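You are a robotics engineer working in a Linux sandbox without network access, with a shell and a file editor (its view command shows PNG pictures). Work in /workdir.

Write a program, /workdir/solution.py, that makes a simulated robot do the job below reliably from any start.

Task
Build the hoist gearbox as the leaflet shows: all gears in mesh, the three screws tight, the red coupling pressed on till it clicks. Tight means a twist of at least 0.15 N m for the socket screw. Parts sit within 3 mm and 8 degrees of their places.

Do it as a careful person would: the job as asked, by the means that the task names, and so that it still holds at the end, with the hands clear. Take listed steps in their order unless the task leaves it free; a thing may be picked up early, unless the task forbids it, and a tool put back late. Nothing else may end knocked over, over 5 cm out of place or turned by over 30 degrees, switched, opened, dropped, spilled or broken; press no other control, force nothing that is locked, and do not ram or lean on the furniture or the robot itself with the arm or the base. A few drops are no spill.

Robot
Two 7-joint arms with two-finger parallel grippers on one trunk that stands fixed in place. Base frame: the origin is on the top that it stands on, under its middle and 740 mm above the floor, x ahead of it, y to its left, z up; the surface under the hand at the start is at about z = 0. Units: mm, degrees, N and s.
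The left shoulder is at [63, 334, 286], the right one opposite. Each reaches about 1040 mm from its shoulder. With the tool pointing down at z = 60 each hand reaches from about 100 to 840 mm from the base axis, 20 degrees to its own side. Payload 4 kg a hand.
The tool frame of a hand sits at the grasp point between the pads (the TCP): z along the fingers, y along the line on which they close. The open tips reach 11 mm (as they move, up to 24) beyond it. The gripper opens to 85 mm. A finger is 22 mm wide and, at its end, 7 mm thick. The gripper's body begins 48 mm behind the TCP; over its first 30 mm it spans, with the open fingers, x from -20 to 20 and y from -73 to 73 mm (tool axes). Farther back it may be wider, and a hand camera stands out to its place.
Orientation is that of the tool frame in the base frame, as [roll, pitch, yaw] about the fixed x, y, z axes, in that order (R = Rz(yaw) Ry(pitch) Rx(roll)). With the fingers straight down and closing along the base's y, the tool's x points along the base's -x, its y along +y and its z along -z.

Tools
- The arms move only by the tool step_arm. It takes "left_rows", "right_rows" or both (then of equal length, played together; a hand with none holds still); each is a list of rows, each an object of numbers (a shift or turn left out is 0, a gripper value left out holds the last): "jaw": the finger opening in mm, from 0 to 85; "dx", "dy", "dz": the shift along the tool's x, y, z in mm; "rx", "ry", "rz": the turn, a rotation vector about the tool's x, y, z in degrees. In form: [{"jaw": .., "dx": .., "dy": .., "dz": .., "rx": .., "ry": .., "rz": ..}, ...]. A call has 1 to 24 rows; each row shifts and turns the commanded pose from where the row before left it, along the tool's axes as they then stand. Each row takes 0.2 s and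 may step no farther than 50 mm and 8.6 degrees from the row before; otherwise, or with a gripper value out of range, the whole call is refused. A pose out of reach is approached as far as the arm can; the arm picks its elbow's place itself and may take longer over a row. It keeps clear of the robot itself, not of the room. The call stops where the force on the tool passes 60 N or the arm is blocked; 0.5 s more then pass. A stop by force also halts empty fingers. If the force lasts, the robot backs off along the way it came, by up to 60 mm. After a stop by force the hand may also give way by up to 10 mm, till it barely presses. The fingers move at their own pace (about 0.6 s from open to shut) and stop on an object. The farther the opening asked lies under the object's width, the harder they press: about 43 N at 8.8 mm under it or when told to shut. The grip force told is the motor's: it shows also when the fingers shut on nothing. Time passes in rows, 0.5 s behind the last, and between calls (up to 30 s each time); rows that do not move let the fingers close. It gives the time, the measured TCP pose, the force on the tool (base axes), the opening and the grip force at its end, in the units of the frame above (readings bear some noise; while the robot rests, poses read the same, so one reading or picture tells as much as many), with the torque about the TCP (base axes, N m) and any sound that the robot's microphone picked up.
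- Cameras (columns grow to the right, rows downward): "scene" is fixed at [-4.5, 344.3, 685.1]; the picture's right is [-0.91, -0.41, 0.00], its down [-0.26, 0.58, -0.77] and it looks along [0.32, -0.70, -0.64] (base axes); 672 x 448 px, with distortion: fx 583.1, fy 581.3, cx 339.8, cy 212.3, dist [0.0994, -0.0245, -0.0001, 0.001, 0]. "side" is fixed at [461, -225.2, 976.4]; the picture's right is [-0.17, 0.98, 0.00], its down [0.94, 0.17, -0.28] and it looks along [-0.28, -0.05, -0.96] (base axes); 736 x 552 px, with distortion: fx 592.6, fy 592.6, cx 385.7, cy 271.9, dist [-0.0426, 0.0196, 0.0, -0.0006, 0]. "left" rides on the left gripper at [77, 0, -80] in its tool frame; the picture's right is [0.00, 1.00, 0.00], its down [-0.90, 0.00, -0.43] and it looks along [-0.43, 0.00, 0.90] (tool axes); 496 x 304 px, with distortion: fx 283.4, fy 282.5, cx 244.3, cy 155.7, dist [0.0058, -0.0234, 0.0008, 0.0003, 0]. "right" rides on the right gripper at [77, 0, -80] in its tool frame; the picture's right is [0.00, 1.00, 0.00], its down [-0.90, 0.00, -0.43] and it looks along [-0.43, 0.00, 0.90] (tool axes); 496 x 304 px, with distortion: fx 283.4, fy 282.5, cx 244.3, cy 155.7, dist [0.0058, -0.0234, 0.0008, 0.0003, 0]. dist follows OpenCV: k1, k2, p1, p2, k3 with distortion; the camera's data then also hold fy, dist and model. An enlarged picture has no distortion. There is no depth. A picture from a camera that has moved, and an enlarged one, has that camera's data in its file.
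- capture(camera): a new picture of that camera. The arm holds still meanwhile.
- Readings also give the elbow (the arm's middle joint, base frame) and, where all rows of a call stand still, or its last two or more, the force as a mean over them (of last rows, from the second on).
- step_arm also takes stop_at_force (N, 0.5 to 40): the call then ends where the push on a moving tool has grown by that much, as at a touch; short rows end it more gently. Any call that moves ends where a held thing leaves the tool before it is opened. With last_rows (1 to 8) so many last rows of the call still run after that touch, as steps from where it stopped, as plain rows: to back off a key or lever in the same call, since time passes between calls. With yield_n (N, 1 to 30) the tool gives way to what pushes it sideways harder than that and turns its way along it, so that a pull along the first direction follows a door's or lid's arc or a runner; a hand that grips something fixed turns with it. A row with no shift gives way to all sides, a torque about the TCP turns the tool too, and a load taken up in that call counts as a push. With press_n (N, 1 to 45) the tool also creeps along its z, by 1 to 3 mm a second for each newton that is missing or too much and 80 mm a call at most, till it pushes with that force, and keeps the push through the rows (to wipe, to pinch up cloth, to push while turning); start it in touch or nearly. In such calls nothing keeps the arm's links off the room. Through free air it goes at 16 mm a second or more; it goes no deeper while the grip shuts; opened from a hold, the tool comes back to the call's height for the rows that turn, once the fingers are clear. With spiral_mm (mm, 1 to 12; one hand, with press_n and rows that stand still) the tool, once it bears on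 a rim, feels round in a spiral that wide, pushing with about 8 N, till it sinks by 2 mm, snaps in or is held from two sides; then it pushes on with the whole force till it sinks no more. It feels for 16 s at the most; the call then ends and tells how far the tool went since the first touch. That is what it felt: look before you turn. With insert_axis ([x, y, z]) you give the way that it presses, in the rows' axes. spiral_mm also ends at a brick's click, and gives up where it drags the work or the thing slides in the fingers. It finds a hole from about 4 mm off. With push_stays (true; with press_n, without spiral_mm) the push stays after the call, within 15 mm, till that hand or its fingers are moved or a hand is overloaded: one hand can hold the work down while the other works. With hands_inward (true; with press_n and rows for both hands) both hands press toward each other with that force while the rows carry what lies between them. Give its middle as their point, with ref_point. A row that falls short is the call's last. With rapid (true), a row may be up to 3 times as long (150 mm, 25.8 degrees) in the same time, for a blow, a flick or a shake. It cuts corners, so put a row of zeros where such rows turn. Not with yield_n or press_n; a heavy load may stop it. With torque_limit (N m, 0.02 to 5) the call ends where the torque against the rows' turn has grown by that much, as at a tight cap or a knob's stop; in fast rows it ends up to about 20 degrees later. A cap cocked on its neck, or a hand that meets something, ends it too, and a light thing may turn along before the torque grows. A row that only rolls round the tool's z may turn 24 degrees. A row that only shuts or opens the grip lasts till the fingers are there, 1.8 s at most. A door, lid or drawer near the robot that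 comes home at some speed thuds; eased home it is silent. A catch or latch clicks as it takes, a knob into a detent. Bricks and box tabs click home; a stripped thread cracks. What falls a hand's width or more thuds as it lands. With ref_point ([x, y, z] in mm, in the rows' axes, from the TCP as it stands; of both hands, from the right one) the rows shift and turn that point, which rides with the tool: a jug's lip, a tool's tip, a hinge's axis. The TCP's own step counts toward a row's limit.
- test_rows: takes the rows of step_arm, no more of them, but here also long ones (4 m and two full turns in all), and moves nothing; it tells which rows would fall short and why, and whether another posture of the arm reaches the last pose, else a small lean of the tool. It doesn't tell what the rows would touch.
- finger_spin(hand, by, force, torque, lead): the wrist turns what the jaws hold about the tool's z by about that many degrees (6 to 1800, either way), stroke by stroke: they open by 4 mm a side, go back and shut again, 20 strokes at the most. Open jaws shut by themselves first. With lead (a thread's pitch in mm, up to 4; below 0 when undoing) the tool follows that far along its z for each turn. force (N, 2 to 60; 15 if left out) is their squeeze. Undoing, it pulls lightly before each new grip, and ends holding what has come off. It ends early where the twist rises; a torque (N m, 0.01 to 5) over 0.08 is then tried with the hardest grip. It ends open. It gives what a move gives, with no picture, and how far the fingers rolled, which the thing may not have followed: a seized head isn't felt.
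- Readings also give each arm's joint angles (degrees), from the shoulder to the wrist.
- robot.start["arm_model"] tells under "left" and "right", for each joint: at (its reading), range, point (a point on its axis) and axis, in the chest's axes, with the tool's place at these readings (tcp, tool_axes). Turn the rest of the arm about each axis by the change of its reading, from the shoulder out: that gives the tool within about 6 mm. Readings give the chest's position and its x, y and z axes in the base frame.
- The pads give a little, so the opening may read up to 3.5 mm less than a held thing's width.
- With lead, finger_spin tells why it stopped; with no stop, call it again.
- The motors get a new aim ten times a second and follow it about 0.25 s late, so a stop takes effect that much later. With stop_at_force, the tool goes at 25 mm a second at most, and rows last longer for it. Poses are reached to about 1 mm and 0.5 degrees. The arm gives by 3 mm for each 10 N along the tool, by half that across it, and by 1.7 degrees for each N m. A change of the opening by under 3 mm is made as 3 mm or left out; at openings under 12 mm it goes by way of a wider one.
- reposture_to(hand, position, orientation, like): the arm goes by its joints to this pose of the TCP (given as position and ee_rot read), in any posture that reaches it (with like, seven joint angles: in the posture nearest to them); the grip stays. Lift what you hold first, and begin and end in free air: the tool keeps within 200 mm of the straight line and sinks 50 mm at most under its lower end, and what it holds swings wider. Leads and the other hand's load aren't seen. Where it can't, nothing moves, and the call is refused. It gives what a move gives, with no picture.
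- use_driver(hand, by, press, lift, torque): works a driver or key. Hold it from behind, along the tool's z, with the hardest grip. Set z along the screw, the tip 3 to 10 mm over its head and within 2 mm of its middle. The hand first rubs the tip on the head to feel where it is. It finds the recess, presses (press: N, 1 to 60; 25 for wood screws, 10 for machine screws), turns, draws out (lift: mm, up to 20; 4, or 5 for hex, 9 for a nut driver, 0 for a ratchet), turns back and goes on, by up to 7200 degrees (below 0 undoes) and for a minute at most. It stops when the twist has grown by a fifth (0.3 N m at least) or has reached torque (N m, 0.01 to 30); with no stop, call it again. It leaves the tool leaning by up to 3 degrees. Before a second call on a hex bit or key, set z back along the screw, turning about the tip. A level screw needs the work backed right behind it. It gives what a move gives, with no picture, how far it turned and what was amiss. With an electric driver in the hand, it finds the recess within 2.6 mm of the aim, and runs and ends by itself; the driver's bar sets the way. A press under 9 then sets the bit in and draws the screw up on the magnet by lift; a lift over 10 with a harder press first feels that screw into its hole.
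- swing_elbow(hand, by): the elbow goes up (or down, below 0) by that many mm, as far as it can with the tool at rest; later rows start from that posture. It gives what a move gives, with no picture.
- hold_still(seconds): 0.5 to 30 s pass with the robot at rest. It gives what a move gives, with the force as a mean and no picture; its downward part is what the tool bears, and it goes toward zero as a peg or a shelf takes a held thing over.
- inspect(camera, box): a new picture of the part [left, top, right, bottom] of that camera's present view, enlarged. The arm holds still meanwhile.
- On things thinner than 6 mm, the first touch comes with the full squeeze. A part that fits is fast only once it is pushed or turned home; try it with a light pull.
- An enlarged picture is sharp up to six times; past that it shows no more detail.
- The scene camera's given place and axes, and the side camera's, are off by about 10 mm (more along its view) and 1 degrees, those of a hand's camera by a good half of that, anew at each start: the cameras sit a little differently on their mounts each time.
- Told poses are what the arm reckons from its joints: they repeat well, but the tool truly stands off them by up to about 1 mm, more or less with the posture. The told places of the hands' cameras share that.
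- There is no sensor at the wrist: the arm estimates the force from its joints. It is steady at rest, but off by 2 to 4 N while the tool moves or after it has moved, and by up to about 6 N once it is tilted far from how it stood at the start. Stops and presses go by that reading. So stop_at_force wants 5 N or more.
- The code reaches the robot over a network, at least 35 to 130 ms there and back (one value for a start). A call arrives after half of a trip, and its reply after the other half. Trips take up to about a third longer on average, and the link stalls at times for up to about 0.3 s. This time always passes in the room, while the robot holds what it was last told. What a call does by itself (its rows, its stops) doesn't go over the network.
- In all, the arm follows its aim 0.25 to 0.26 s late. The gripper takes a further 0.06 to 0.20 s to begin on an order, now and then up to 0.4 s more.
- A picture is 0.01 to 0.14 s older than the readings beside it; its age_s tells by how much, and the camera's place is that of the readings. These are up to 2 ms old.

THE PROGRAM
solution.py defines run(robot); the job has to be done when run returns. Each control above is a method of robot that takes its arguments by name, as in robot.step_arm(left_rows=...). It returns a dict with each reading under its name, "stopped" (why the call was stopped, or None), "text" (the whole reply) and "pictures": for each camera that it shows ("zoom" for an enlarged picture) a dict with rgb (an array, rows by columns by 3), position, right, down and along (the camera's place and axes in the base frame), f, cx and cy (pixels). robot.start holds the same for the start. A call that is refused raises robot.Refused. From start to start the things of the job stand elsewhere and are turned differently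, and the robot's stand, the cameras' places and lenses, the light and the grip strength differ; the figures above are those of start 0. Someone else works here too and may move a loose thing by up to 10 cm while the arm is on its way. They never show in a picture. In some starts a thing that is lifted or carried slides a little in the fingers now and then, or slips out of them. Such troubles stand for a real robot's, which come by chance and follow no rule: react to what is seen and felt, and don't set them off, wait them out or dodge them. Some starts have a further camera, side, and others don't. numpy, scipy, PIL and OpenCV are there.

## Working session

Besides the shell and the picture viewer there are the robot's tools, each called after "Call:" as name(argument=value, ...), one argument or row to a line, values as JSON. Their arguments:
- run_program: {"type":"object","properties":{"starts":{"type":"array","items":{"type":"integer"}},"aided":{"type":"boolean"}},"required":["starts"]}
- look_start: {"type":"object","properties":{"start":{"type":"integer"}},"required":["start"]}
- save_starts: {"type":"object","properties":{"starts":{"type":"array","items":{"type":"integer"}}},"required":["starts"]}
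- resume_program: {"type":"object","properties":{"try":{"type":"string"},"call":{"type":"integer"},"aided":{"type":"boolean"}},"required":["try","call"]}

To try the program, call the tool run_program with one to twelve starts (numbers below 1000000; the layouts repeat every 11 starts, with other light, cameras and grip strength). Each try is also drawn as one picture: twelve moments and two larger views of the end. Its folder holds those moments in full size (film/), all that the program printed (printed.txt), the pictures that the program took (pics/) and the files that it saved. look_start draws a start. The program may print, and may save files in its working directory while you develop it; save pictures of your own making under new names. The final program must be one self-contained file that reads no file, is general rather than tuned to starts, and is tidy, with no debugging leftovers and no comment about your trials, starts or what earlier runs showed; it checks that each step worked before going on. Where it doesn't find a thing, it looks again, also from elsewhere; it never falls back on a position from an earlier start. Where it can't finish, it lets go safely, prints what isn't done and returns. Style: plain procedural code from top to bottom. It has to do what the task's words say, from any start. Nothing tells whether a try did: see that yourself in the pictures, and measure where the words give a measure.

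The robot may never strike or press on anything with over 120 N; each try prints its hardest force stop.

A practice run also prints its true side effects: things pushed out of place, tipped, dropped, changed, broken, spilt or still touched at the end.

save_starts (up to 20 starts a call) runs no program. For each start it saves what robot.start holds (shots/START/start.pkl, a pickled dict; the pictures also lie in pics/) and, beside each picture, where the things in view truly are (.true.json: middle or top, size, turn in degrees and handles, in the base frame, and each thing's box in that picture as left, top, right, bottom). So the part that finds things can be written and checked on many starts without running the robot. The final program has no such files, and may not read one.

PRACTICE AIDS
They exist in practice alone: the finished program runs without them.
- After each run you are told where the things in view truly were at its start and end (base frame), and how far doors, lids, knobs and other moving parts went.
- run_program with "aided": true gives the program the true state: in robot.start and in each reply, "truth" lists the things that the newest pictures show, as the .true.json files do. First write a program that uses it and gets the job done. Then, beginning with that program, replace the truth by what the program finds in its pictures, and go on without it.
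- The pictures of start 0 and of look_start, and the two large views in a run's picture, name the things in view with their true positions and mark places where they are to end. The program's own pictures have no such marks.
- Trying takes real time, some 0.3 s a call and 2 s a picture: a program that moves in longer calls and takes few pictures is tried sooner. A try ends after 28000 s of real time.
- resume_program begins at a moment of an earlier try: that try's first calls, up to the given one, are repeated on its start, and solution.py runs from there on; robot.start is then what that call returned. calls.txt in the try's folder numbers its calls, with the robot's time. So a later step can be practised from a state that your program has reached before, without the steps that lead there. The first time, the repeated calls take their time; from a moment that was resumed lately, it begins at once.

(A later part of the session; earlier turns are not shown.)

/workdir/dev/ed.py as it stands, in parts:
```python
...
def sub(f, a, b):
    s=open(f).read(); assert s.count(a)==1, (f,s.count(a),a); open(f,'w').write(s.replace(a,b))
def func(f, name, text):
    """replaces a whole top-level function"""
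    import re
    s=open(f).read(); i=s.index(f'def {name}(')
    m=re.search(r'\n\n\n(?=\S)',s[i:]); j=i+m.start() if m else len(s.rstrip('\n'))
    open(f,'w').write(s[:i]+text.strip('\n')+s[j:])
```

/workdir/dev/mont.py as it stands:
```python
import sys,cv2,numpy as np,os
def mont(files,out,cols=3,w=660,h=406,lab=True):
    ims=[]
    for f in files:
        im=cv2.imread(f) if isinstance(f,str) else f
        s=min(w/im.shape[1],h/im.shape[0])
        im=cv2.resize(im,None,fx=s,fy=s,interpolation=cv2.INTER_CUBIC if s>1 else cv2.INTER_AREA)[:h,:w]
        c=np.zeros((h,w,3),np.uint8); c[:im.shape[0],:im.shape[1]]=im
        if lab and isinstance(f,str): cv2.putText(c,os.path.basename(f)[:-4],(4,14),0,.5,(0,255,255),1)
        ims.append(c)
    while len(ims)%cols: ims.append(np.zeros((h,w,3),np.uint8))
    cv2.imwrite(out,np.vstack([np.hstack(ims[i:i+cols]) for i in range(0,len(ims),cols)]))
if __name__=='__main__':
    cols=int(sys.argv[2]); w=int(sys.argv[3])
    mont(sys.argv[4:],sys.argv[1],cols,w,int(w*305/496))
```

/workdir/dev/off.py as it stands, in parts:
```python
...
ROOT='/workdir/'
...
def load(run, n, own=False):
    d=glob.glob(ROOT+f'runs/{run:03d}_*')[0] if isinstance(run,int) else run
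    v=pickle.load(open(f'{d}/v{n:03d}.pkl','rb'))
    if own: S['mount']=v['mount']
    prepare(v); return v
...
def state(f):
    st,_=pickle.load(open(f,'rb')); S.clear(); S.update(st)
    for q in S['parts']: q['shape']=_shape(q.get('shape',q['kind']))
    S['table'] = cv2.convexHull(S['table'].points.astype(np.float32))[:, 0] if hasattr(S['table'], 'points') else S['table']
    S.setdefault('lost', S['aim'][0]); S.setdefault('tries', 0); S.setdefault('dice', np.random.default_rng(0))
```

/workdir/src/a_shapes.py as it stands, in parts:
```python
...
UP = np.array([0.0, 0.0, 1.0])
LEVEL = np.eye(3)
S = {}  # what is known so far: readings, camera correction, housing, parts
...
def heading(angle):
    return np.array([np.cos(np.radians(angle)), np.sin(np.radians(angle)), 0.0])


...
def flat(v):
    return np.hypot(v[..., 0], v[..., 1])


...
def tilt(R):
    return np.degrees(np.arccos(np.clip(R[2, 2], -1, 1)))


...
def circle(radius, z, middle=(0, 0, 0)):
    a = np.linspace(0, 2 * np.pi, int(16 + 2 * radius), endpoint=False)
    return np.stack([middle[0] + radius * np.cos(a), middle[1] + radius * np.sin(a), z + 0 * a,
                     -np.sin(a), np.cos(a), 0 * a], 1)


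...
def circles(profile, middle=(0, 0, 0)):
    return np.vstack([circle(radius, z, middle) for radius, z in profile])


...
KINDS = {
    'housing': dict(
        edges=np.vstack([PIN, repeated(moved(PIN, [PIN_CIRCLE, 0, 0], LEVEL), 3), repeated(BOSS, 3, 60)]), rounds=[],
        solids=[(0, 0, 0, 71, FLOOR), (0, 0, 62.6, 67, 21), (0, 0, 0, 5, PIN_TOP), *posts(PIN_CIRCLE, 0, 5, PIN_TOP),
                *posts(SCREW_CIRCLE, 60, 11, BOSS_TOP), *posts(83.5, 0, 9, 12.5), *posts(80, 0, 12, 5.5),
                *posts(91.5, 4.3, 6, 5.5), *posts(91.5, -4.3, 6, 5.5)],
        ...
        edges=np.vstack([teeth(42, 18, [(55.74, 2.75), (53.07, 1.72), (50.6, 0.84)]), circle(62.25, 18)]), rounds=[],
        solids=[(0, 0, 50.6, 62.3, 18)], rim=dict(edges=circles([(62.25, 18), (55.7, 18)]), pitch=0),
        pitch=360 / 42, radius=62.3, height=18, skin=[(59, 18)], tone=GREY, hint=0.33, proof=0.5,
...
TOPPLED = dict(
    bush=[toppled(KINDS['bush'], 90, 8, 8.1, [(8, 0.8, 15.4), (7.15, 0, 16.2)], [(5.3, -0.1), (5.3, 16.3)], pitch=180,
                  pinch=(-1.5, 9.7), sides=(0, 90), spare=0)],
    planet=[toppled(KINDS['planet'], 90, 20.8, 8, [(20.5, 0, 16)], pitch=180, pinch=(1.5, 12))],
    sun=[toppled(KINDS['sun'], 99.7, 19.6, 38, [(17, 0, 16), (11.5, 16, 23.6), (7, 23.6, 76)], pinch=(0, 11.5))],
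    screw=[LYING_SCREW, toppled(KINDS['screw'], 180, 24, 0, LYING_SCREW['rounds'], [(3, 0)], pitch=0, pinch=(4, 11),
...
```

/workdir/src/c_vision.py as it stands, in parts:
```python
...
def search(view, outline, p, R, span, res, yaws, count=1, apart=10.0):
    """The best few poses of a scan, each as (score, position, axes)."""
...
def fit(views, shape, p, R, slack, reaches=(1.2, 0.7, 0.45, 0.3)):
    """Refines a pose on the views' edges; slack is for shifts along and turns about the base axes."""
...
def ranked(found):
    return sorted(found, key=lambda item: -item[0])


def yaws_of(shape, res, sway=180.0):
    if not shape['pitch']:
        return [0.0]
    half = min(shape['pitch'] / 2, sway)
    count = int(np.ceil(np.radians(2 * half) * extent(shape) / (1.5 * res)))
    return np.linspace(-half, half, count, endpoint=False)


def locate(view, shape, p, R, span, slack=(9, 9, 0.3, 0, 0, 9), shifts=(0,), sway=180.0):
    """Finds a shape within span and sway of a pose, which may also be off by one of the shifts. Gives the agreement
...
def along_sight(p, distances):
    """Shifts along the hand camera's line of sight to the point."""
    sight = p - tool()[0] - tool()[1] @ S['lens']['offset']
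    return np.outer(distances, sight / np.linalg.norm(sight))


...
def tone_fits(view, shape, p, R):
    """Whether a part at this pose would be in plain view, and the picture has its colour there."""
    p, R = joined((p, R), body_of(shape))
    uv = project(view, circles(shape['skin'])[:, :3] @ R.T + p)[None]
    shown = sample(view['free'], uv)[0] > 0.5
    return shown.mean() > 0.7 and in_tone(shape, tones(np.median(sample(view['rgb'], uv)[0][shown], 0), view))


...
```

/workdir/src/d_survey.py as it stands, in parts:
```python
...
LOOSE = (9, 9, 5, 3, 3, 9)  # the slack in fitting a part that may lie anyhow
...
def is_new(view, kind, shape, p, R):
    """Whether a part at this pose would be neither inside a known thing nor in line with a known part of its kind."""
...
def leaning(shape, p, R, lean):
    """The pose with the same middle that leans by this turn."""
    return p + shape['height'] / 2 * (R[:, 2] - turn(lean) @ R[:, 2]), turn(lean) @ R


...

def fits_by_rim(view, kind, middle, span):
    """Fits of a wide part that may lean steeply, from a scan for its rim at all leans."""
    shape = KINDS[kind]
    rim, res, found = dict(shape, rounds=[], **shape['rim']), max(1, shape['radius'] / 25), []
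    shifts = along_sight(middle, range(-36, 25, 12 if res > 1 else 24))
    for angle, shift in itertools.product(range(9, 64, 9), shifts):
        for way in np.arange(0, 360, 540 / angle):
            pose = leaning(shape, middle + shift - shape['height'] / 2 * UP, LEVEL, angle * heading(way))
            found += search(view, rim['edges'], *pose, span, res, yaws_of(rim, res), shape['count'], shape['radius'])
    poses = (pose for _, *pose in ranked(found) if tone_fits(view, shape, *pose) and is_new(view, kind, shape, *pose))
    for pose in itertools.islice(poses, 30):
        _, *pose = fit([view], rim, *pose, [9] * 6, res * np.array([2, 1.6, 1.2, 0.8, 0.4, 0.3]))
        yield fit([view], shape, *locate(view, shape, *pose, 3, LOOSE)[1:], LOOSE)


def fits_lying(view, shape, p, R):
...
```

```bash
cd /workdir && cat src/e_handle.py
```

```text
# ---------------------------------------------------------------- handling the parts

JAW_ROOM = 8.0  # how much wider than a part the jaws open
GIVE = 0.36  # mm that the arm gives for each N


def held_pose():
    return joined(tool(), S['held']['in hand'])


def tool_for(p, R):
    """The tool's pose that puts the held part at this pose."""
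    return joined((p, R), inverse(S['held']['in hand']))


def best_pose(poses, part, room=JAW_ROOM, least=0.5, opening=None):
    """Of these tool poses the one that is in reach and has most room, with the least lean and twist; or None.
    After tries that went wrong, chance has a say, so that the same is not tried again and again."""
    opening = part['shape']['width'] if opening is None else opening
    hand, rings = hand_points(opening, opening + room), solids(part)
    best, best_merit = None, -np.inf
    for p, R in poses:
        cost = abs(twist_of(p, R)) / 60 + tilt(-R) / 5 + 10 * abs(R[2, 1]) + S['tries'] * S['dice'].random()
        if 6 - cost > best_merit and in_reach(p, R):
            gap = hand_clearance(hand @ R.T + p, rings)
            if gap > least and min(gap, 6) - cost > best_merit:
                best, best_merit = (p, R), min(gap, 6) - cost
    return best


def grips(part, leans=(0,), shifts=((0, 0),)):
    """The tool poses in which the part can be gripped: gears on a tooth, the cover with two lugs in view.
    The shifts move the pads aside and up."""
    shape = part['shape']
    first, step = shape.get('sides', (0, 10))
    for lean, side, (x, y), (aside, up) in itertools.product(leans, np.arange(first, first + 359, step),
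                                                             shape.get('aside', [(0, 0)]), shifts):
        slant = 11 * np.sin(np.radians(lean))
        height = min(up, shape.get('spare', up)) + abs(slant) + (3 if lean and shape['grip'] < 10 else shape['grip'])
        yield tips_at(part, yawed(side) @ [x + aside + 0.8 * slant, y, height], hand_axes(side, lean))


def tips_at(part, p, R):
    """The tool's pose that brings the finger tips to this pose in the part's frame."""
    return joined(pose_of(part), (p - finger_tip(part['shape']['width']) * R[:, 2], R))


def next_stance(shape):
    """The frame that a toppled part has once it is turned, in its present frame."""
    return joined(body_of(shape), inverse(body_of(shape['becomes'])))


def pinches(part):
    """The grips for turning a toppled part: the wrist leans towards the side that is to come on top."""
    shape = part['shape']
    (x, z), lean = shape['pinch'], tilt(next_stance(shape)[1]) / 2 + 5
    poses = [tips_at(part, x * heading(yaw) + z * UP, hand_axes(yaw + 180, lean))
             for yaw in range(0, 360, shape['pitch'] or 10)]
    return [pose for pose in poses if abs(twist_of(*pose)) > 90]


def is_hidden(part):
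    """Whether another thing stands between the hand camera and the part."""
    sight = np.linspace(part['p'] + 2 * UP, tool()[0] + tool()[1] @ S['lens']['offset'], 60)
    return clearances(sight, solids(part)).min() < 0


def pick(robot, part, grip, room=JAW_ROOM):
    """Looks at the part once more, grips it and lifts it a little."""
    shape = part['shape']
    above = shape['height'] - shape['grip']
    travel(robot, grip[0] + (above + 24) * UP, grip[1], shape['width'] + room)
    seen = examine(robot, shape, *pose_of(part), 6, sway=12 if 'sides' in shape else 180)
    if not seen and not is_hidden(part):
        raise Retry('it is no longer where it was')
    pose = seen[:2] if seen else pose_of(part)
    on_part = joined(inverse((part['p'], part['R'] if 'sides' in shape else pose[1])), grip)
    part['p'], part['R'] = pose
    p, R = joined(pose, on_part)
    if settle(robot, p + (above + 4) * UP, R, inverse(on_part)[0], 0.8):
        move(robot, S['aim'][0] + (p[2] - tool()[0][2]) * UP, step=5, stop_at_force=9)
    if tool()[0][2] > p[2] + 4:
        rise(robot, above)
        raise Retry('the fingers met something')
    before = tool()  #dbg
    opening = set_jaws(robot, 0)
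    note('grip', name(shape), 'lean', tilt(-R), 'twist', twist_of(p, R), 'off', (before[0] - p) @ R, (tool()[0] - p) @ R, opening)  #dbg
    if not shape['width'] - 4 < opening < shape['width'] + 1.5:
        set_jaws(robot, shape['width'] + room)
        rise(robot, above)
        raise Retry('the grip missed')
    offset, axes = joined(inverse(tool()), pose)
    offset[1] = inverse(on_part)[0][1]
    part['in hand'], part['from'], part['width'], S['held'] = (offset, axes), tool(), opening, part
    rise(robot, 12, 5)


def let_go(robot, room=JAW_ROOM):
    part, shape = S['held'], S['held']['shape']
    part['p'], part['R'] = held_pose()
    S['held'] = None
    set_jaws(robot, shape['width'] + room)
    rise(robot, shape['height'] - shape['grip'] + 24, 10)


def grip_holds(robot):
    """Measures how the held part sits in the fingers. Gives False if it has slid in them."""
    part, shape, (p, R) = S['held'], S['held']['shape'], held_pose()
    view = close_look(robot, shape, p, 3)
    slack = (9, 9, 0.02 if shape['radius'] < 10 else 0.2, 0.2, 0.2, 9)
    _, p_seen, R_seen = locate(view, shape, p, R, 3, slack, sway=12)
    share = agreement([view], shape, p_seen, R_seen, 0.15)
    note('in hand', part['kind'], view['n'], share, (p_seen - p) @ tool()[1], turn_of(R_seen @ R.T) @ tool()[1])  #dbg
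    if share < 0.52 or np.linalg.norm(p_seen - p) > 1.9:
        return False
    part['in hand'] = joined(inverse(tool()), (p_seen, R_seen))
    return True


def put_back(robot):
    """Returns the held part to where it stood, minding that it may hang lower in the fingers now."""
    part, shape, (p, R) = S['held'], S['held']['shape'], S['held']['from']
    slide = shape['height'] - shape['grip']
    part['in hand'] = joined(inverse(tool()), (held_pose()[0] - slide * UP, held_pose()[1]))
    travel(robot, p + (slide + 22) * UP, R)
    settle(robot, p + (slide + 16) * UP, R, np.zeros(3), 0.4)
    push(robot, slide + 17, 8)
    let_go(robot)


def ease_off(robot):
    if tool()[0][2] - S['aim'][0][2] > 1.5:
        rise(robot, tool()[0][2] - S['aim'][0][2] - 0.5)


def push(robot, depth, force):
    """Goes down by the depth, or until the push has grown to the force."""
    move(robot, S['aim'][0] - depth * UP, step=2.5, stop_at_force=force)
    note('push', force, bool(S['reading']['stopped']), held_pose()[0] if S['held'] else tool()[0], S['reading']['right_wrist_force'])  #dbg
    ease_off(robot)


def bear_down(robot, force):
    """From a touch, keeps up about this push for some seconds, since a tight fit gives only slowly."""
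    pose = S['aim'][0] - GIVE * force * UP, S['aim'][1]
    play(robot, between(S['aim'], pose, 2.5) + [pose] * 36)
    note('bear', force, tool()[0], S['reading']['right_wrist_force'])  #dbg
    ease_off(robot)


def foot_height():
    return held_pose()[0][2]


def free_spots(part, nearest=270):
    """Places among the known things, no nearer to the arm's base than given; first the roomy, near and central ones."""
    spots = np.array([beside_base(radius, around, 0)
                      for radius in range(nearest, 380, 8) for around in np.arange(-90, 110, 1.5)])
    spots = spots[[off_table(spot) < 0 for spot in spots]]
    rings = solids(part)
    rings[:, 2], rings[:, 4] = 0, 300
    room = clearances(spots, rings) - part['shape']['radius']
    way = flat(spots - part['p']) + 2 * flat(spots[:, :2] - S['table'].mean(0))
    way += 250 * S['tries'] * np.sin(spots @ S['dice'].normal(0, 0.03, 3))
    return spots[np.argsort(0.02 * way - np.minimum(room, 30))[:len(spots) // 4:5]]


def turning_places(part):
    """Poses on the table at which the hand can turn this part, if it has toppled."""
    if 'pinch' not in part['shape']:
        return []
    places = (dict(part, p=spot, R=yawed(yaw)) for spot in free_spots(part, 180) for yaw in range(0, 360, 10))
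    roomy = (pose_of(place) for place in places if best_pose(pinches(place), part, least=3))
    return list(itertools.islice(roomy, 200))


def set_down(robot):
    """Puts the held part on a free place of the table; a toppled one, if it can, so that it can be turned there."""
    part = S['held']
    choices = [[place] for place in turning_places(part)]
    choices += [[(spot, yawed(yaw)) for yaw in range(0, 360, 10)]
                for spot in [*free_spots(part), *free_spots(part, 180)]]
    for places in choices:
        pose = best_pose([tool_for(*place) for place in places], part, least=3)
        if pose:
            travel(robot, pose[0] + 25 * UP, pose[1])
            push(robot, foot_height() + 1.5, 8)
            if foot_height() > 3.5 and grip_holds(robot):
                raise Retry('something is in the way')
            let_go(robot)
            part['p'][2], part['R'] = 0, yawed(bearing(part['R'][:, 0]))
            return
    raise Retry('there is no free place on the table')


def turn_up(robot, part):
    """Gives a toppled part a quarter turn towards upright, if it lies so that the hand can do that."""
    grip = 'pinch' in part['shape'] and best_pose(pinches(part), part)
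    if grip:
        part['R'] = yawed(side_of(grip[1]) + 180 - bearing(part['R'][:, 0])) @ part['R']
        pick(robot, part, grip)
        rise(robot, 20, 10)
        part['in hand'], part['shape'] = joined(part['in hand'], next_stance(part['shape'])), part['shape']['becomes']
        set_down(robot)
    return bool(grip)


def move_out(robot, parts):
    """Moves one of these parts to a free place, with whatever grip there is room for.
    For a toppled part those grips come first in which it can be brought to a place for turning it."""
    leans = (0, -10, 10, -20, 20, -28, 28, -36, 36, -44, 44)
    for asides, ups, room in (([0], [0], JAW_ROOM), ([0, -6, 6], [0, 3], 5), ([0, -4, 4, -8.5, 8.5], [0, 6], 4)):
        for part in parts:
            poses = list(grips(part, leans, itertools.product(asides, ups)))
            shifts = [joined(place, inverse(pose_of(part))) for place in turning_places(part)[::7]]
            handy = [pose for pose in poses
                     if sum(in_reach(*joined(shift, pose)) for shift in shifts) > len(shifts) / 4]
            grip = best_pose(handy, part, room) or best_pose(poses, part, room)
            if grip:
                pick(robot, part, grip, room)
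                set_down(robot)
                return True
    return False


def shove(robot, part):
    """Pushes a part that leaves no room for a grip a little way towards more room, with shut fingers."""
    outline, rings = part_points(part['shape']) @ part['R'].T + 4 * UP, solids(part)
    ways = [heading(angle) for angle in np.arange(0, 360, 15) + 15 * S['dice'].random()]
    rooms = [sum(clearances(part['p'] + outline + far * way, rings).min() for far in (4, 8, 12)) for way in ways]
    for _, way in ranked(zip(rooms, ways)):
        tips = part['p'] + ((outline @ way).min() - 13) * way
        axes = [hand_axes(bearing(way) + side, lean) for side in range(0, 360, 90) for lean in (0, -20, 20)]
        poses = [(tips + (4 + tilt(-R) / 5) * UP - finger_tip(0) * R[:, 2], R) for R in axes]
        pose = best_pose(poses, None, 0, opening=0)
        if pose:
            travel(robot, *pose, 0)
            note('SHOVE', name(part['shape']), part['p'], bearing(way))  #dbg
            move(robot, pose[0] + 18 * way, step=2, stop_at_force=8)
            move(robot, *pose)
            return


def take(robot, kind):
    """Takes a loose part of this kind in an upright grip. One that has toppled, is tilted or stands too near the arm
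    or another part is set right first. One that has fallen on the housing comes before the others."""
    if S['stale'] or kind in missing_kinds():
        survey_again(robot)
    if kind in missing_kinds():
        raise Retry(f'a {kind} was not found')
    for _ in range(9):
        mind_elbow(robot)
        loose = sorted(parts_of(kind, False), key=lambda part: -flat(part['p'] - S['shoulder']) - 100 * part['p'][2])
        loose = [part for part in loose if flat(part['p'] - S['housing']['p']) < 100] or loose
        part = next((part for part in loose
                     if part['shape'] is KINDS[kind] and tilt(part['R']) < 5 and best_pose(grips(part), part)), None)
        if part:
            pick(robot, part, best_pose(grips(part), part))
            return part
        if not turn_up(robot, loose[0]) and not move_out(robot, loose[:1]):
            reach = loose[0]['shape']['radius'] + 40
            if not move_out(robot, [other for other in S['parts'] if not other['home'] and other['kind'] != 'screw'
                                    and flat(other['p'] - loose[0]['p']) < other['shape']['radius'] + reach]):
                shove(robot, loose[0])
                break
    raise Retry('there is no room to grip it')


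def bring_over(robot, seat, yaws, entry, release):
    """Carries the held part over its seat, with its foot just above entry. release is its height when let go."""
    part = S['held']
    pose = best_pose([tool_for(np.r_[seat[:2], release], yawed(yaw)) for yaw in yaws], part, 5, -1)
    if not pose:
        raise Failed('the hand has no room at its place')
    goal = np.r_[seat[:2], entry + 3], joined(pose, part['in hand'])[1]
    cross(robot, tool_for(*goal)[0] + 6 * UP, pose[1])
    if not grip_holds(robot):
        raise Retry('it has slid in the fingers')
    come_down(robot, tool_for(*goal)[0] + 6 * UP, pose[1])
    settle(robot, *tool_for(*goal), part['in hand'][0], 0.35)
    note('over', held_pose()[0] - goal[0], turn_of(held_pose()[1] @ goal[1].T))  #dbg
    return goal


def wiggle(robot, goal, size, twist, force):
    """Circles and twists the held part about its goal under a steady push."""
    p = np.r_[goal[0][:2], foot_height()]
    poses = [(p + size * heading(60 * i), yawed(twist * np.sin(i * np.pi / 4)) @ goal[1]) for i in range(15)]
    play(robot, [tool_for(*pose) for pose in poses + [(p, goal[1])]], press_n=force)
    note('wiggle', size, held_pose()[0], S['reading']['right_wrist_force'])  #dbg


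def work_in(robot, goal, bite, release, twist, force):
    """Lowers the held part to release: gently, feeling for the way in, and with the force once it is below bite."""
    push(robot, foot_height() - release + 0.6, 8)
    for size in (0.5, 1.0, 1.5, 2.0, 3.0):
        if foot_height() > bite:
            wiggle(robot, goal, size, size * twist, 7)
            push(robot, foot_height() - release + 0.6, 8)
    if release + 1.2 < foot_height() <= bite:
        push(robot, foot_height() - release + GIVE * force, force)
    return foot_height() <= bite


def height_over_seat(robot, part, seat):
    """Looks how far a part that was let go stands over its seat. Gives None if it is not there."""
    shape = part['shape']
    view = close_look(robot, shape, seat + 4 * UP, 6)
    _, p, R = locate(view, shape, seat, yawed(bearing(part['R'][:, 0])), 1.5, (9, 9, 0.3, 0, 0, 9),
                     np.outer(np.arange(0, 19, 2), UP), 18)
    ray = p + shape['edges'][:, 2].mean() * UP - view['eye']
    p = p + ray * ((seat - p)[:2] @ ray[:2]) / flat(ray) ** 2
    leans, slack = ((-2.5, 0, 2.5), 9) if part['kind'] == 'sun' else ((0,), 0.2)
    share, p, R = ranked(fit([view], shape, p, turn([x, y, 0]) @ R, (0.05, 0.05, 9, slack, slack, 9),
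                             (1.8, 1.2, 0.7, 0.45, 0.3)[part['kind'] != 'sun':]) for x in leans for y in leans)[0]
    note('seated', part['kind'], view['n'], share, p - seat, turn_of(R))  #dbg
    if share < shape['proof'] or flat(p - seat) > 2:
        return None
    part['p'], part['R'] = p, R
    return p[2] - seat[2]


def press_down(robot, part, seat, force):
    """Pushes on the part's top with the finger tips. Gives the height over its seat at which it then stands."""
    (opening, level), above = part['shape']['press'], part['p'][2] - seat[2]
    home = seat + (level + finger_tip(opening)) * UP
    pose = best_pose([(home, hand_axes(side)) for side in range(0, 360, 10)], part, 0, -1, opening)
    if not pose:
        raise Retry('the fingers have no room to press on it')
    travel(robot, home + (above + 12) * UP, pose[1], opening)
    settle(robot, home + (above + 3) * UP, pose[1], np.zeros(3), 0.7)
    push(robot, above + 4 + GIVE * force, force)
    height, before = tool()[0][2] - home[2], np.inf
    while 1.1 < height < before - 0.5:
        bear_down(robot, force + 8)
        height, before = tool()[0][2] - home[2], height
    note('pressed', part['kind'], height)  #dbg
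    rise(robot, part['shape']['height'] - level + 25)
    part['p'] = seat + max(height, 0) * UP
    return height
```

```bash
cd /workdir && cat src/f_steps.py; cat dev/ed.py; cat dev/build.py
```

```text
# ---------------------------------------------------------------- the leaflet's steps

STROKE, THREAD_PITCH, SCREW_OPENING = 24.0, 1.25, 17.0
TIGHT = 0.2  # N m; the 0.15 asked for and a margin for the reading's noise


def on_housing(radius, angle, z):
    return S['housing']['p'] + S['housing']['R'] @ (radius * heading(angle)) + z * UP


def free_seat(kind, places):
    """The first of these places (radius, angle) on the housing that has no part of this kind yet."""
    return on_housing(*places[len(parts_of(kind, True))], FLOOR)


def left_on_seat(robot, kind, seat):
    """The part that a try which went wrong has left on this seat all the same, or None."""
    for part in parts_of(kind, False):
        if flat(part['p'] - seat) < 25 and part['shape'] is KINDS[kind]:
            side = bearing(seat - S['housing']['p']) if kind == 'screw' else azimuth(seat)
            travel(robot, seat + (part['shape']['height'] + 65) * UP, hand_axes(side), 60)
            if height_over_seat(robot, part, seat) is not None:
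                S['stale'] = False
                return None if part.pop('amiss', False) else part
    return None


def set_on_seat(robot, kind, seat, yaws, entry, bite, release, twist, force):
    """Fetches a part and lets it go on its seat, turned to one of the yaws. entry, bite and release are the heights of
    its foot where it first meets the work, where it is surely on its way in, and where it is let go."""
    part = left_on_seat(robot, kind, seat)
    if not part:
        part = take(robot, kind)
        if not work_in(robot, bring_over(robot, seat, yaws, entry, release), bite, release, twist, force):
            raise Retry('it does not go in')
        let_go(robot, 5)
    return part


def put_in(robot, kind, seat, yaws, entry, bite, release, twist=0.0, force=30):
    """Sets a part on its seat, and presses on it until it is seen or felt to be home."""
    part, felt = set_on_seat(robot, kind, seat, yaws, entry, bite, release, twist, force), None
    for force in (30, 40, 40, 40, None):
        height = height_over_seat(robot, part, seat)
        if height is None and (force != 30 or 'press' not in KINDS[kind]):
            raise Retry('it is not at its place')
        slant = 0.7 * KINDS[kind]['height'] * flat(part['R'][:, 2])
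        off = np.inf if height is None else max(height if felt is None else felt - 0.5, slant)
        last = force is None or 'press' not in KINDS[kind]
        if off < (1.8 if last else 1.0) and (release == FLOOR or felt is not None):
            return part
        if last:
            part['amiss'] = True
            raise Retry('it does not go home')
        felt = abs(press_down(robot, part, seat, force))


def check_turn(part, yaws, limit):
    """Has a seated part put on anew if it is turned from its place, as after a slide in the fingers."""
    if np.abs(wrap(bearing(part['R'][:, 0]) - yaws)).min() > limit:
        part['amiss'] = True
        raise Retry('it is turned from its place')


def fit_bush(robot):
    seat = free_seat('bush', [(0, 0), (PIN_CIRCLE, 0), (PIN_CIRCLE, 120), (PIN_CIRCLE, 240)])
    return put_in(robot, 'bush', seat, range(0, 360, 10), PIN_TOP, 30, FLOOR)


def fit_ring(robot):
    return put_in(robot, 'ring', on_housing(0, 0, FLOOR), range(0, 360, 4), 22, 19, FLOOR, 1.0)


def fit_planet(robot):
    """Puts a planet on its bush, turned so that it meshes with the ring."""
    seat = free_seat('planet', [(PIN_CIRCLE, 0), (PIN_CIRCLE, 120), (PIN_CIRCLE, 240)])
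    towards = bearing(seat - S['housing']['p'])
    yaw = towards - 24 * ((towards - bearing(parts_of('ring')[0]['R'][:, 0])) * 42 / 360 + 0.5)
    return put_in(robot, 'planet', seat, yaw + np.arange(0, 360, 24), 34, 31, 27, 3.0, 12)


def fit_sun(robot):
    """Puts the sun gear shaft in the middle, turned so that it meshes with the three planets."""
    phases = []
    for planet in parts_of('planet'):
        towards = bearing(planet['p'] - S['housing']['p'])
        phases.append(towards - 30 * (0.5 - (towards + 180 - bearing(planet['R'][:, 0])) / 24))
    yaw = bearing(sum(heading(12 * phase) for phase in phases)) / 12
    note('sun phases', wrap(np.array(phases) - yaw, 30))  #dbg
    return put_in(robot, 'sun', on_housing(0, 0, FLOOR), yaw + np.arange(0, 360, 30), PIN_TOP, 31, FLOOR, 4.0, 38)


def fit_cover(robot):
    yaws = bearing(S['housing']['R'][:, 0]) + np.array([60, 180, 300])
    part = put_in(robot, 'cover', on_housing(0, 0, FLOOR), yaws, SHAFT_TOP, 19, FLOOR, 0.5)
    check_turn(part, yaws, 1)
    return part


def screw_grip(seat, height, angle):
    """The tool's pose on a screw that stands so high over its seat; at angle 0 the fingers face away from the cover."""
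    side = bearing(seat - S['housing']['p']) + angle
    lift = max(height, 0.3) + KINDS['screw']['grip'] + finger_tip(KINDS['screw']['width'])
    return seat + lift * UP + SCREW_ASIDE * heading(side), hand_axes(side)


def drive_screw(robot, seat, height):
    """Turns the screw in by short strokes, since the cover leaves the fingers little room, and follows it down."""
    poses, jaws, sink = [], [], THREAD_PITCH * STROKE / 180
    for _ in range(int(np.clip(height / sink + 6, 6, 24))):
        poses += [screw_grip(seat, height, STROKE * end) for end in (-1, 0, 1, 1, 1, 0)]
        height -= sink
        poses += [screw_grip(seat, height, -STROKE)] * 2
        jaws += [SCREW_OPENING, None, None, None, 0, None, None, None]
    move(robot, *poses[0])
    play(robot, poses, jaws, rapid=True)
    set_jaws(robot, SCREW_OPENING)


def screw_twist(robot, seat):
    """Gives the greatest twist in N m in one slow stroke, beyond that in a stroke with open fingers.
    It is read from the torque and from how far the wrist gives."""
    twists = {SCREW_OPENING: [], 0: []}
    for opening, readings in twists.items():
        move(robot, *screw_grip(seat, 0, STROKE))
        set_jaws(robot, opening)
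        for angle in np.linspace(STROKE, -STROKE, 11)[1:]:
            move(robot, *screw_grip(seat, 0, angle))
            readings.append((S['reading']['right_torque'][2] + turn_of(tool()[1] @ S['aim'][1].T)[2] / 1.7) / 2)
    set_jaws(robot, SCREW_OPENING)
    note('twists', np.mean(twists[SCREW_OPENING]), np.array(twists[0]) - np.mean(twists[SCREW_OPENING]))  #dbg
    return np.convolve(twists[0], [0.5, 0.5], 'valid').max() - np.mean(twists[SCREW_OPENING])


def tighten(robot, part, seat):
    """Turns a screw that stands in its hole until its head is down and sinks no more, and the twist shows it tight."""
    before = np.inf
    for _ in range(20):
        height = height_over_seat(robot, part, seat)
        if height is None:
            rise(robot, 20)
            height = height_over_seat(robot, part, seat)
        if height is None:
            raise Retry('it is not in its hole')
        seat = np.r_[part['p'][:2], FLOOR]
        if before - 0.5 < height < 2.8 and screw_twist(robot, seat) > TIGHT:
            return
        drive_screw(robot, seat, height)
        before = height
    raise Failed('it does not get tight')


def fit_screw(robot):
    """Sets a screw in its hole and tightens it with the fingers."""
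    seat = free_seat('screw', [(SCREW_CIRCLE, 60), (SCREW_CIRCLE, 180), (SCREW_CIRCLE, 300)])
    part = left_on_seat(robot, 'screw', seat)
    if part:
        travel(robot, *screw_grip(part['p'] * [1, 1, 0] + FLOOR * UP, part['p'][2] - FLOOR, 0), SCREW_OPENING)
    else:
        part = take(robot, 'screw')
        yaw = bearing(seat - S['housing']['p']) + bearing(held_pose()[1][:, 0]) - side_of(tool()[1])
        goal = bring_over(robot, seat, [yaw], LUG_TOP, BOSS_TOP)
        if not work_in(robot, goal, LUG_TOP - 4, BOSS_TOP - 0.5, 0, 8):
            raise Retry('it does not go in')
        move(robot, *screw_grip(seat, foot_height() - FLOOR - 0.8, -STROKE))
        part['p'], part['R'] = held_pose()
        S['held'] = None
        set_jaws(robot, SCREW_OPENING)
    tighten(robot, part, seat)
    rise(robot, 35)
    return part


def fit_coupling(robot):
    """Sets the coupling on the shaft and presses it until it is down and has clicked."""
    seat, yaws = on_housing(0, 0, COUPLING_SEAT), bearing(S['housing']['R'][:, 0]) + np.array([0, 120, 240])
    S['clicked'] &= S['tries'] > 0
    part = set_on_seat(robot, 'coupling', seat, yaws, SHAFT_TOP, SHAFT_TOP - 4, COUPLING_SEAT + 4, 0, 12)
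    if height_over_seat(robot, part, seat) is None:
        raise Retry('it is not at its place')
    check_turn(part, yaws, 6)
    for _ in range(3):
        if press_down(robot, part, seat, 40) < 1.5 and S['clicked']:
            return part
    raise Failed('it did not click')


STEPS = dict(bush=fit_bush, ring=fit_ring, planet=fit_planet, sun=fit_sun, cover=fit_cover, screw=fit_screw,
             coupling=fit_coupling)


def recover(robot):
    """Gets clear of the work after a try that went wrong, and empties the hand."""
    S['aim'], S['stale'] = tool(), True
    if has_slipped():
        note('DROPPED', S['held']['kind'], tool()[0])  #dbg
        S['held']['p'], S['held']['R'] = held_pose()
        S['held'] = None
        checkpoint('drop' + str(S['reading']['time_s']))  #dbg
    rise(robot, 30, 6)
    if S['held']:
        put_back(robot)


def with_retries(robot, step):
    why = None
    for tries in range(9):
        S['tries'] = tries
        try:
            if why:
                recover(robot)
            return step(robot)
        except Retry as trouble:
            why = trouble
            note('RETRY', why)  #dbg
    raise Failed(why)


def stand_back(robot):
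    """Puts down what is still held and takes the hand away from the work."""
    if S['held']:
        recover(robot)
    travel(robot, *lookouts()[1], 85)


def build(robot):
    with_retries(robot, find_housing)
    with_retries(robot, calibrate)
    with_retries(robot, survey)
    checkpoint('survey')  #dbg
    assemble(robot)


def assemble(robot):
    for kind, step in STEPS.items():
        while len(parts_of(kind, True)) < KINDS[kind]['count']:
            with_retries(robot, step)['home'] = True
            checkpoint(kind + str(len(parts_of(kind, True))))  #dbg


def run(robot):
    get_ready(robot)
    try:
        build(robot)
        print('The gearbox is built.')
    except Exception as why:  # whatever stops the work, the hand is emptied and taken clear below
        print(f'Stopped: {why}. Not fitted:',
              ', '.join(kind for kind in STEPS if len(parts_of(kind, True)) < KINDS[kind]['count']))
    try:
        with_retries(robot, stand_back)
    except (Failed, robot.Refused) as why:
        print(f'The hand could not be taken clear: {why}.')
A,B,C,D,E,F=[f'/workdir/src/{x}.py' for x in ('a_shapes','b_motion','c_vision','d_survey','e_handle','f_steps')]
def sub(f, a, b):
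    s=open(f).read(); assert s.count(a)==1, (f,s.count(a),a); open(f,'w').write(s.replace(a,b))
def func(f, name, text):
    """replaces a whole top-level function"""
    import re
    s=open(f).read(); i=s.index(f'def {name}(')
    m=re.search(r'\n\n\n(?=\S)',s[i:]); j=i+m.start() if m else len(s.rstrip('\n'))
    open(f,'w').write(s[:i]+text.strip('\n')+s[j:])
"""build.py final | dev MAIN [STATE.pkl]"""
import sys, glob, base64, zlib, re
src=''.join(open(f).read() for f in sorted(glob.glob('/workdir/src/*.py')))
if sys.argv[1]=='final':
    src=''.join(l for l in src.splitlines(True) if not l.rstrip().endswith('#dbg')).rstrip()+'\n'
else:
    hooks=open('/workdir/dev/hooks.py').read()
    if len(sys.argv)>3:
        hooks=hooks.replace('_STATE = None','_STATE = %r'%base64.b64encode(zlib.compress(open(sys.argv[3],'rb').read())).decode())
        import pickle; print('resume at call',pickle.load(open(sys.argv[3],'rb'))[1])
    src+='\n'+hooks+'\n'+open('/workdir/dev/'+sys.argv[2]+'.py').read()
compile(src,'solution.py','exec')
open('/workdir/solution.py','w').write(src)
```

```bash
cd /workdir && cat > /tmp/e.py <<'EOF'
import sys; sys.path.insert(0,'/workdir/dev')
from ed import *
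sub(A,"rim=dict(edges=circles([(62.25, 18), (55.7, 18)]), pitch=0)","rim=dict(edges=circle(62.25, 18), pitch=0)")
func(D,'fits_by_rim','''
def fits_by_rim(view, kind, middle, span):
    """Fits of a wide part that may lean steeply, from a scan for its rim at all leans."""
    shape = KINDS[kind]
    rim, res, found = dict(shape, rounds=[], **shape['rim']), max(1.4, shape['radius'] / 25), []
    for angle, shift in itertools.product(range(9, 64, 9), along_sight(middle, range(-36, 25, 12))):
        for way in np.arange(0, 360, 540 / angle):
            pose = leaning(shape, middle + shift - shape['height'] / 2 * UP, LEVEL, angle * heading(way))
            found += search(view, rim['edges'], *pose, span, res, yaws_of(rim, res), shape['count'], shape['radius'])
    poses = (pose for _, *pose in ranked(found)
             if tone_fits(view, shape, *pose) and (shape['count'] == 1 or is_new(view, kind, shape, *pose)))
    for pose in itertools.islice(poses, 30):
        _, *pose = fit([view], rim, *pose, [9] * 6, res * np.array([2, 1.6, 1.2, 0.8, 0.4, 0.3]))
        yield fit([view], shape, *locate(view, shape, *pose, 3, LOOSE)[1:], LOOSE)
''')
EOF
python3 /tmp/e.py; grep -l "identify sun" runs/*/log.txt | tail; grep -h "identify sun" runs/04*/log.txt runs/039*/log.txt | head -20; cat dev/off.py
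```

```text
runs/039_start21/log.txt
runs/039_start22/log.txt
runs/039_start24/log.txt
runs/039_start8/log.txt
runs/040_start51/log.txt
runs/040_start54/log.txt
runs/042_start63/log.txt
runs/042_start71/log.txt
runs/045_start91/log.txt
runs/046_start12104/log.txt
[457 t772] identify sun 133 [  77.25 -449.69   37.89] [('sun', 0.84, 0), ('sun~0', 0.44, 5), ('sun', 0.42, 14), ('sun', 0.41, 15)]
[472 t770] identify sun 132 [ 321.9  -393.71   38.12] [('sun', 0.85, 0), ('sun', 0.26, 34)]
[572 t899] identify sun 196 [ 198.52 -506.01   38.09] [('sun', 0.83, 0), ('sun~0', 0.52, 0), ('sun~0', 0.46, 1), ('sun~0', 0.46, 1)]
[73 t112] identify sun 42 [  88.95 -418.35   10.  ] [('sun~0', 0.5, 27), ('sun', 0.48, 2), ('sun', 0.42, 16), ('sun', 0.4, 29)]
[257 t406] identify sun 91 [  60. -100.   28.] [('sun~0', 0.52, 29), ('sun~0', 0.51, 32), ('sun~0', 0.45, 28), ('sun~0', 0.45, 4)]
[305 t511] identify sun 117 [  60. -100.   28.] [('sun~0', 0.58, 25), ('sun~0', 0.51, 15), ('sun~0', 0.5, 16), ('sun~0', 0.48, 5)]
[316 t575] identify sun 118 [255.17 -90.86  28.  ] [('sun~0', 0.58, 32), ('sun~0', 0.53, 28), ('sun~0', 0.42, 15), ('sun~0', 0.4, 30)]
[321 t614] identify sun 119 [269.55 -20.3   27.98] [('sun~0', 0.43, 14), ('sun~0', 0.37, 31), ('sun~0', 0.36, 1), ('sun~0', 0.35, 30)]
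[329 t661] identify sun 121 [304.21 -40.47  23.11] [('sun~0', 0.44, 17), ('sun~0', 0.35, 0), ('sun~0', 0.34, 27), ('sun', 0.31, 31)]
[338 t701] identify sun 123 [294.03 -89.32  42.74] [('sun', 0.34, 14), ('sun~0', 0.34, 33), ('sun~0', 0.34, 31), ('sun', 0.32, 15)]
[341 t734] identify sun 124 [  88.82 -418.17   10.  ] [('sun~0', 0.52, 26), ('sun', 0.47, 1), ('sun', 0.47, 2), ('sun', 0.42, 15)]
[394 t843] identify sun 153 [  59.2 -101.4   28. ] [('sun~0', 0.43, 33), ('sun~0', 0.39, 3), ('sun~0', 0.38, 32), ('sun~0', 0.36, 2)]
[406 t907] identify sun 154 [255.17 -90.86  28.  ] [('sun~0', 0.45, 28), ('sun', 0.45, 29), ('sun', 0.44, 3), ('sun~0', 0.44, 2)]
[408 t939] identify sun 155 [239.57 -21.68  43.29] [('sun~0', 0.37, 16), ('sun~0', 0.36, 17), ('sun~0', 0.35, 31), ('sun', 0.35, 15)]
[412 t978] identify sun 157 [240.15 -67.41  45.26] [('sun', 0.36, 15), ('sun', 0.35, 18), ('sun', 0.35, 46), ('sun', 0.35, 16)]
[416 t1018] identify sun 159 [267.98 -21.32  39.23] [('sun~0', 0.37, 0), ('sun~0', 0.36, 15), ('sun~0', 0.35, 3), ('sun~0', 0.35, 2)]
[420 t1054] identify sun 161 [  89.12 -417.53   10.  ] [('sun', 0.68, 2), ('sun', 0.51, 14), ('sun', 0.39, 14), ('sun', 0.39, 31)]
[501 t1224] identify sun 192 [ 315.3 -413.6   28. ] [('sun', 0.38, 16), ('sun', 0.35, 12), ('sun', 0.34, 14), ('sun', 0.34, 13)]
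[503 t1248] identify sun 193 [ 313.56 -412.01   29.22] [('sun', 0.29, 32), ('sun', 0.28, 29), ('sun', 0.28, 46), ('sun', 0.27, 45)]
[505 t1265] identify sun 194 [  89.   -418.36   10.  ] [('sun~0', 0.54, 31), ('sun', 0.48, 1), ('sun', 0.41, 15), ('sun', 0.38, 15)]
"""offline helpers"""
import pickle, glob, json, re, time, sys, os
import numpy as np, cv2
ROOT='/workdir/'
for _f in sorted(glob.glob(ROOT+'src/*.py')):
    exec(compile(open(_f).read(), _f, 'exec'))
sys.path.insert(0,ROOT+'dev')
from mont import mont
S["mount"]=np.zeros(6)
def note(*a): print(*a)
np.set_printoptions(precision=2, suppress=True, linewidth=160)
def load(run, n, own=False):
    d=glob.glob(ROOT+f'runs/{run:03d}_*')[0] if isinstance(run,int) else run
    v=pickle.load(open(f'{d}/v{n:03d}.pkl','rb'))
    if own: S['mount']=v['mount']
    prepare(v); return v
def draw(v, items=(), scale=2, label=None):
    im=cv2.resize(np.ascontiguousarray(v['rgb'][...,::-1]),None,fx=scale,fy=scale,interpolation=cv2.INTER_CUBIC)
    cols=[(0,255,0),(0,0,255),(255,0,255),(255,255,0),(0,255,255),(255,0,0)]
    for i,(shape,p,R) in enumerate(items):
        shape=KINDS[shape] if isinstance(shape,str) else shape
        uv=(project(v,visible_edges(v,shape,p,R)[:,:3])+.5)*scale-.5
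        for u in uv:
            if abs(u).max()<5000: cv2.circle(im,tuple(np.round(u*8).astype(int)),6,cols[i%6],-1,cv2.LINE_AA,3)
    if label: cv2.putText(im,str(label),(5,22),0,.7,(0,255,255),2)
    return im
def truth(start):
    out={}
    for f in glob.glob(ROOT+f'shots/{start%11}/pics/*.true.json'):
        d=json.load(open(f))
        for t in (d['things'] if isinstance(d,dict) and 'things' in d else d): out[t['name']]=t
    return out
NAMES={'bronze bush':'bush','planet gear':'planet','sun gear shaft':'sun','ring gear':'ring','gearbox cover':'cover','socket screw':'screw','drive coupling':'coupling'}
def truths(start):
    out=[]
    for f in glob.glob(ROOT+f'shots/{start%11}/pics/*.true.json'):
        for t in json.load(open(f))['things']:
            if t['name'] in NAMES:
                k=NAMES[t['name']]; c=np.array(t['centre'])
                if k=='cover': c=np.array([390,-270,0.])
                if not any(k==k2 and flat(c-c2)<3 for k2,c2 in out): out.append((k,c))
    return out

def name(shape):
    for k, v in KINDS.items():
        if v is shape: return k
    for k, vs in TOPPLED.items():
        for i, v in enumerate(vs):
            if v is shape: return k + '~' + str(i)
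def _shape(n): return TOPPLED[n.split('~')[0]][int(n[-1])] if '~' in n else KINDS[n]
def state(f):
    st,_=pickle.load(open(f,'rb')); S.clear(); S.update(st)
    for q in S['parts']: q['shape']=_shape(q.get('shape',q['kind']))
    S['table'] = cv2.convexHull(S['table'].points.astype(np.float32))[:, 0] if hasattr(S['table'], 'points') else S['table']
    S.setdefault('lost', S['aim'][0]); S.setdefault('tries', 0); S.setdefault('dice', np.random.default_rng(0))
```

```bash
cd /workdir && cat > dev/z13.py <<'EOF'
from off import *
C=[('039_start10','ring',[116]),('039_start20','ring',[107,120,142]),('039_start26','ring',[78,79]),('043_start76','ring',[104,207]),('037_start6','cover',[151]),('039_start22','cover',[144]),('039_start26','cover',[148]),('046_start2094','planet',[116,156,197,234,272,289])]
for d in ['039_start21','039_start22','039_start24','039_start8','040_start51','045_start91']:
    ns=re.findall(r'identify sun (\d+)',open(ROOT+'runs/'+d+'/log.txt').read())
    C.append((d,'sun',[int(n) for n in ns[:2]]))
for r,kind,n in [(r,k,n) for r,k,ns in C for n in ns][int(sys.argv[1])::2]:
    d=ROOT+'runs/'+r
    m=re.search(rf"identify {kind} {n} \[([^]]*)\](.*)",open(d+'/log.txt').read())
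    mid=np.array(m.group(1).split(),float)
    state(sorted(glob.glob(d+'/state_*.pkl'))[0]); a=load(d,n,True)
    S['reading']['right_position']=a['tool'][0]; S['reading']['right_ee_rot']=Rotation.from_matrix(a['tool'][1]).as_euler('xyz',degrees=True)
    S['parts']=[dict(q,shape=TOPPLED[q['shape'][:-2]][int(q['shape'][-1])] if '~' in q['shape'] else KINDS[q['shape']]) for q in a['parts']]
    span=(85 if flat(mid-S['housing']['p'])<1 else 60) if abs(mid[2]-28)<.01 or abs(mid[2]-50)<.01 else 22
    t=time.time(); g0=list(fits_by_rim(a,kind,mid,span)); g=ranked(g0); hits=[i for i,x in enumerate(g0) if x[0]>0.6]
    print(kind,r,n,span,f'{time.time()-t:.0f}s', (f'{g[0][0]:.2f}/{tilt(g[0][2]):.0f} {len(hits)}@{hits[:1]}' if g else None), m.group(2)[:60],flush=True)
EOF
cd dev; (python3 z13.py 0 > /tmp/a.txt 2>&1 &  python3 z13.py 1 > /tmp/b.txt 2>&1; wait); cat /tmp/a.txt /tmp/b.txt
```

```text
ring 039_start10 116 22 7s 0.27/53 0@[]  [('ring', 0.97, 19), ('ring', 0.3, 28), ('ring', 0.29, 16),
ring 039_start20 120 85 8s 0.83/14 9@[0]  [('ring', 0.4, 19), ('ring', 0.4, 2), ('ring', 0.36, 15), (
ring 039_start26 78 60 5s 0.99/17 12@[0]  [('ring', 0.23, 45), ('ring', 0.23, 45), ('ring', 0.22, 46)
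ring 043_start76 104 60 5s 1.00/29 10@[1]  [('ring', 0.34, 15), ('ring', 0.31, 12), ('ring', 0.29, 33)
cover 037_start6 151 85 20s 0.72/33 6@[3]  [('cover', np.float64(0.73), 33), ('cover', np.float64(0.37
cover 039_start26 148 85 22s 0.81/33 10@[0]  [('cover', 0.81, 33), ('cover', 0.43, 30), ('cover', 0.4, 3
planet 046_start2094 156 85 14s 0.96/42 26@[0]  [('planet~0', 0.58, 16), ('planet~0', 0.57, 16), ('planet~0
planet 046_start2094 234 85 15s 0.97/42 29@[0]  [('planet~0', 0.65, 33), ('planet~0', 0.57, 10), ('planet~0
planet 046_start2094 289 85 15s 0.96/42 28@[0]  [('planet~0', 0.53, 27), ('planet~0', 0.48, 16), ('planet',
sun 039_start21 108 22 9s 0.24/32 0@[]  [('sun~0', 0.5, 1), ('sun~0', 0.44, 34), ('sun~0', 0.4, 1),
sun 039_start22 115 22 9s 0.28/18 0@[]  [('sun~0', 0.68, 4), ('sun~0', 0.45, 0), ('sun~0', 0.43, 0)
sun 039_start24 256 22 9s 0.29/9 0@[]  [('sun~0', 0.66, 13), ('sun~0', 0.6, 19), ('sun~0', 0.44, 1
sun 039_start8 118 22 9s 0.27/41 0@[]  [('sun~0', 0.72, 18), ('sun~0', 0.47, 5), ('sun~0', 0.43, 6
sun 045_start91 125 22 9s 0.31/54 0@[]  [('sun~0', 0.73, 2), ('sun~0', 0.73, 6), ('sun~0', 0.62, 16
ring 039_start20 107 85 8s 0.83/14 11@[0]  [('ring', 0.4, 19), ('ring', 0.37, 14), ('ring', 0.37, 8), 
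ring 039_start20 142 85 7s 0.89/14 7@[3]  [('ring', 0.37, 12), ('ring', 0.36, 30), ('ring', 0.36, 14)
ring 039_start26 79 22 5s 0.97/17 2@[22]  [('ring', 0.97, 17), ('ring', 0.37, 14), ('ring', 0.3, 31),
ring 043_start76 207 60 5s 1.00/29 11@[3]  [('ring', 0.36, 16), ('ring', 0.33, 2), ('ring', 0.33, 35),
cover 039_start22 144 85 24s 0.83/33 7@[0]  [('cover', 0.82, 33), ('cover', 0.45, 30), ('cover', 0.45, 
planet 046_start2094 116 85 15s 0.98/42 27@[0]  [('planet~0', 0.49, 19), ('planet~0', 0.47, 33), ('planet~0
planet 046_start2094 197 85 15s 0.99/42 30@[0]  [('planet~0', 0.57, 16), ('planet~0', 0.47, 14), ('planet~0
planet 046_start2094 272 85 15s 0.97/42 28@[0]  [('planet~0', 0.51, 15), ('planet~0', 0.48, 1), ('planet~0'
sun 039_start21 107 85 14s 0.50/8 0@[]  [('sun~0', 0.47, 31), ('sun~0', 0.46, 29), ('sun~0', 0.46, 
sun 039_start22 114 85 14s 0.38/48 0@[]  [('sun~0', 0.71, 15), ('sun~0', 0.53, 29), ('sun~0', 0.53, 
sun 039_start24 255 85 14s 0.38/31 0@[]  [('sun~0', 0.62, 12), ('sun~0', 0.61, 35), ('sun~0', 0.51, 
sun 039_start8 117 85 14s 0.29/38 0@[]  [('sun~0', 0.56, 4), ('sun~0', 0.55, 13), ('sun~0', 0.5, 31
sun 040_start51 133 22 8s 0.84/0 13@[0]  [('sun', 0.84, 0), ('sun~0', 0.44, 5), ('sun', 0.42, 14), (
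sun 045_start91 150 22 9s 0.28/44 0@[]  [('sun~0', 0.86, 4), ('sun~0', 0.44, 3), ('sun', 0.37, 29),
```

```bash
cd /workdir && python3 dev/build.py dev t_all runs/046_start2094/state_drop480.3.pkl
```

```text
resume at call 306
```

Call:
resume_program(
  try="046_start2094",
  call=306,
)

```text
start 2094: the program ran to its end; ended at 1466 s after 405 calls; force stops 0; side effects: none; picture: runs/047_start2094/film.png
truly, at the start (base frame, mm): bronze bush middle [182.0, -167.0, 8.0], turned -115.0 degrees; bronze bush middle [158.0, -299.0, 8.0], turned -71.0 degrees; bronze bush middle [252.0, -332.0, 8.0], turned -69.0 degrees; bronze bush middle [259.0, -395.0, 8.0], turned -102.0 degrees; planet gear middle [83.0, -121.0, 8.0], turned -54.0 degrees; planet gear middle [212.0, -243.0, 8.0], turned -83.0 degrees; planet gear middle [204.0, -389.0, 8.0], turned -62.0 degrees; sun gear shaft middle [207.0, -499.0, 38.0], turned -78.0 degrees; ring gear middle [386.0, -459.0, 9.0], turned -94.0 degrees; gearbox cover middle [384.0, -280.0, 27.0], turned -30.0 degrees; socket screw middle [395.0, -35.0, 22.0], turned -90.0 degrees; socket screw middle [395.0, -75.0, 22.0], turned -90.0 degrees; socket screw middle [395.0, -115.0, 22.0], turned -90.0 degrees; drive coupling middle [150.0, -469.0, 15.0], turned -119.0 degrees; hex key middle [455.0, -75.0, 13.0], turned -90.0 degrees; leaflet middle [584.0, -215.0, 133.0], turned -90.0 degrees
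truly, at the end (base frame, mm): bronze bush middle [255.0, -90.0, 24.0], turned -116.0 degrees; bronze bush middle [238.0, -119.0, 24.0], turned -41.0 degrees; bronze bush middle [238.0, -61.0, 24.0], turned 1.0 degrees; bronze bush middle [289.0, -90.0, 24.0], turned -40.0 degrees; planet gear middle [289.0, -90.0, 24.0], turned -89.0 degrees; planet gear middle [238.0, -61.0, 24.0], turned -89.0 degrees; planet gear middle [238.0, -119.0, 24.0], turned 7.0 degrees; sun gear shaft middle [255.0, -90.0, 54.0], turned 21.0 degrees; ring gear middle [256.0, -90.0, 25.0], turned -58.0 degrees; gearbox cover middle [243.0, -90.0, 43.0], turned -90.0 degrees; socket screw middle [297.0, -18.0, 28.0], turned -94.0 degrees; socket screw middle [172.0, -90.0, 28.0], turned 9.0 degrees; socket screw middle [297.0, -162.0, 28.0], turned 162.0 degrees; drive coupling middle [255.0, -90.0, 91.0], turned 0.0 degrees; leaflet middle [584.0, -215.0, 133.0], turned -90.0 degrees; hex key middle [455.0, -75.0, 13.0], turned -90.0 degrees
The gearbox is built.
907 89
```

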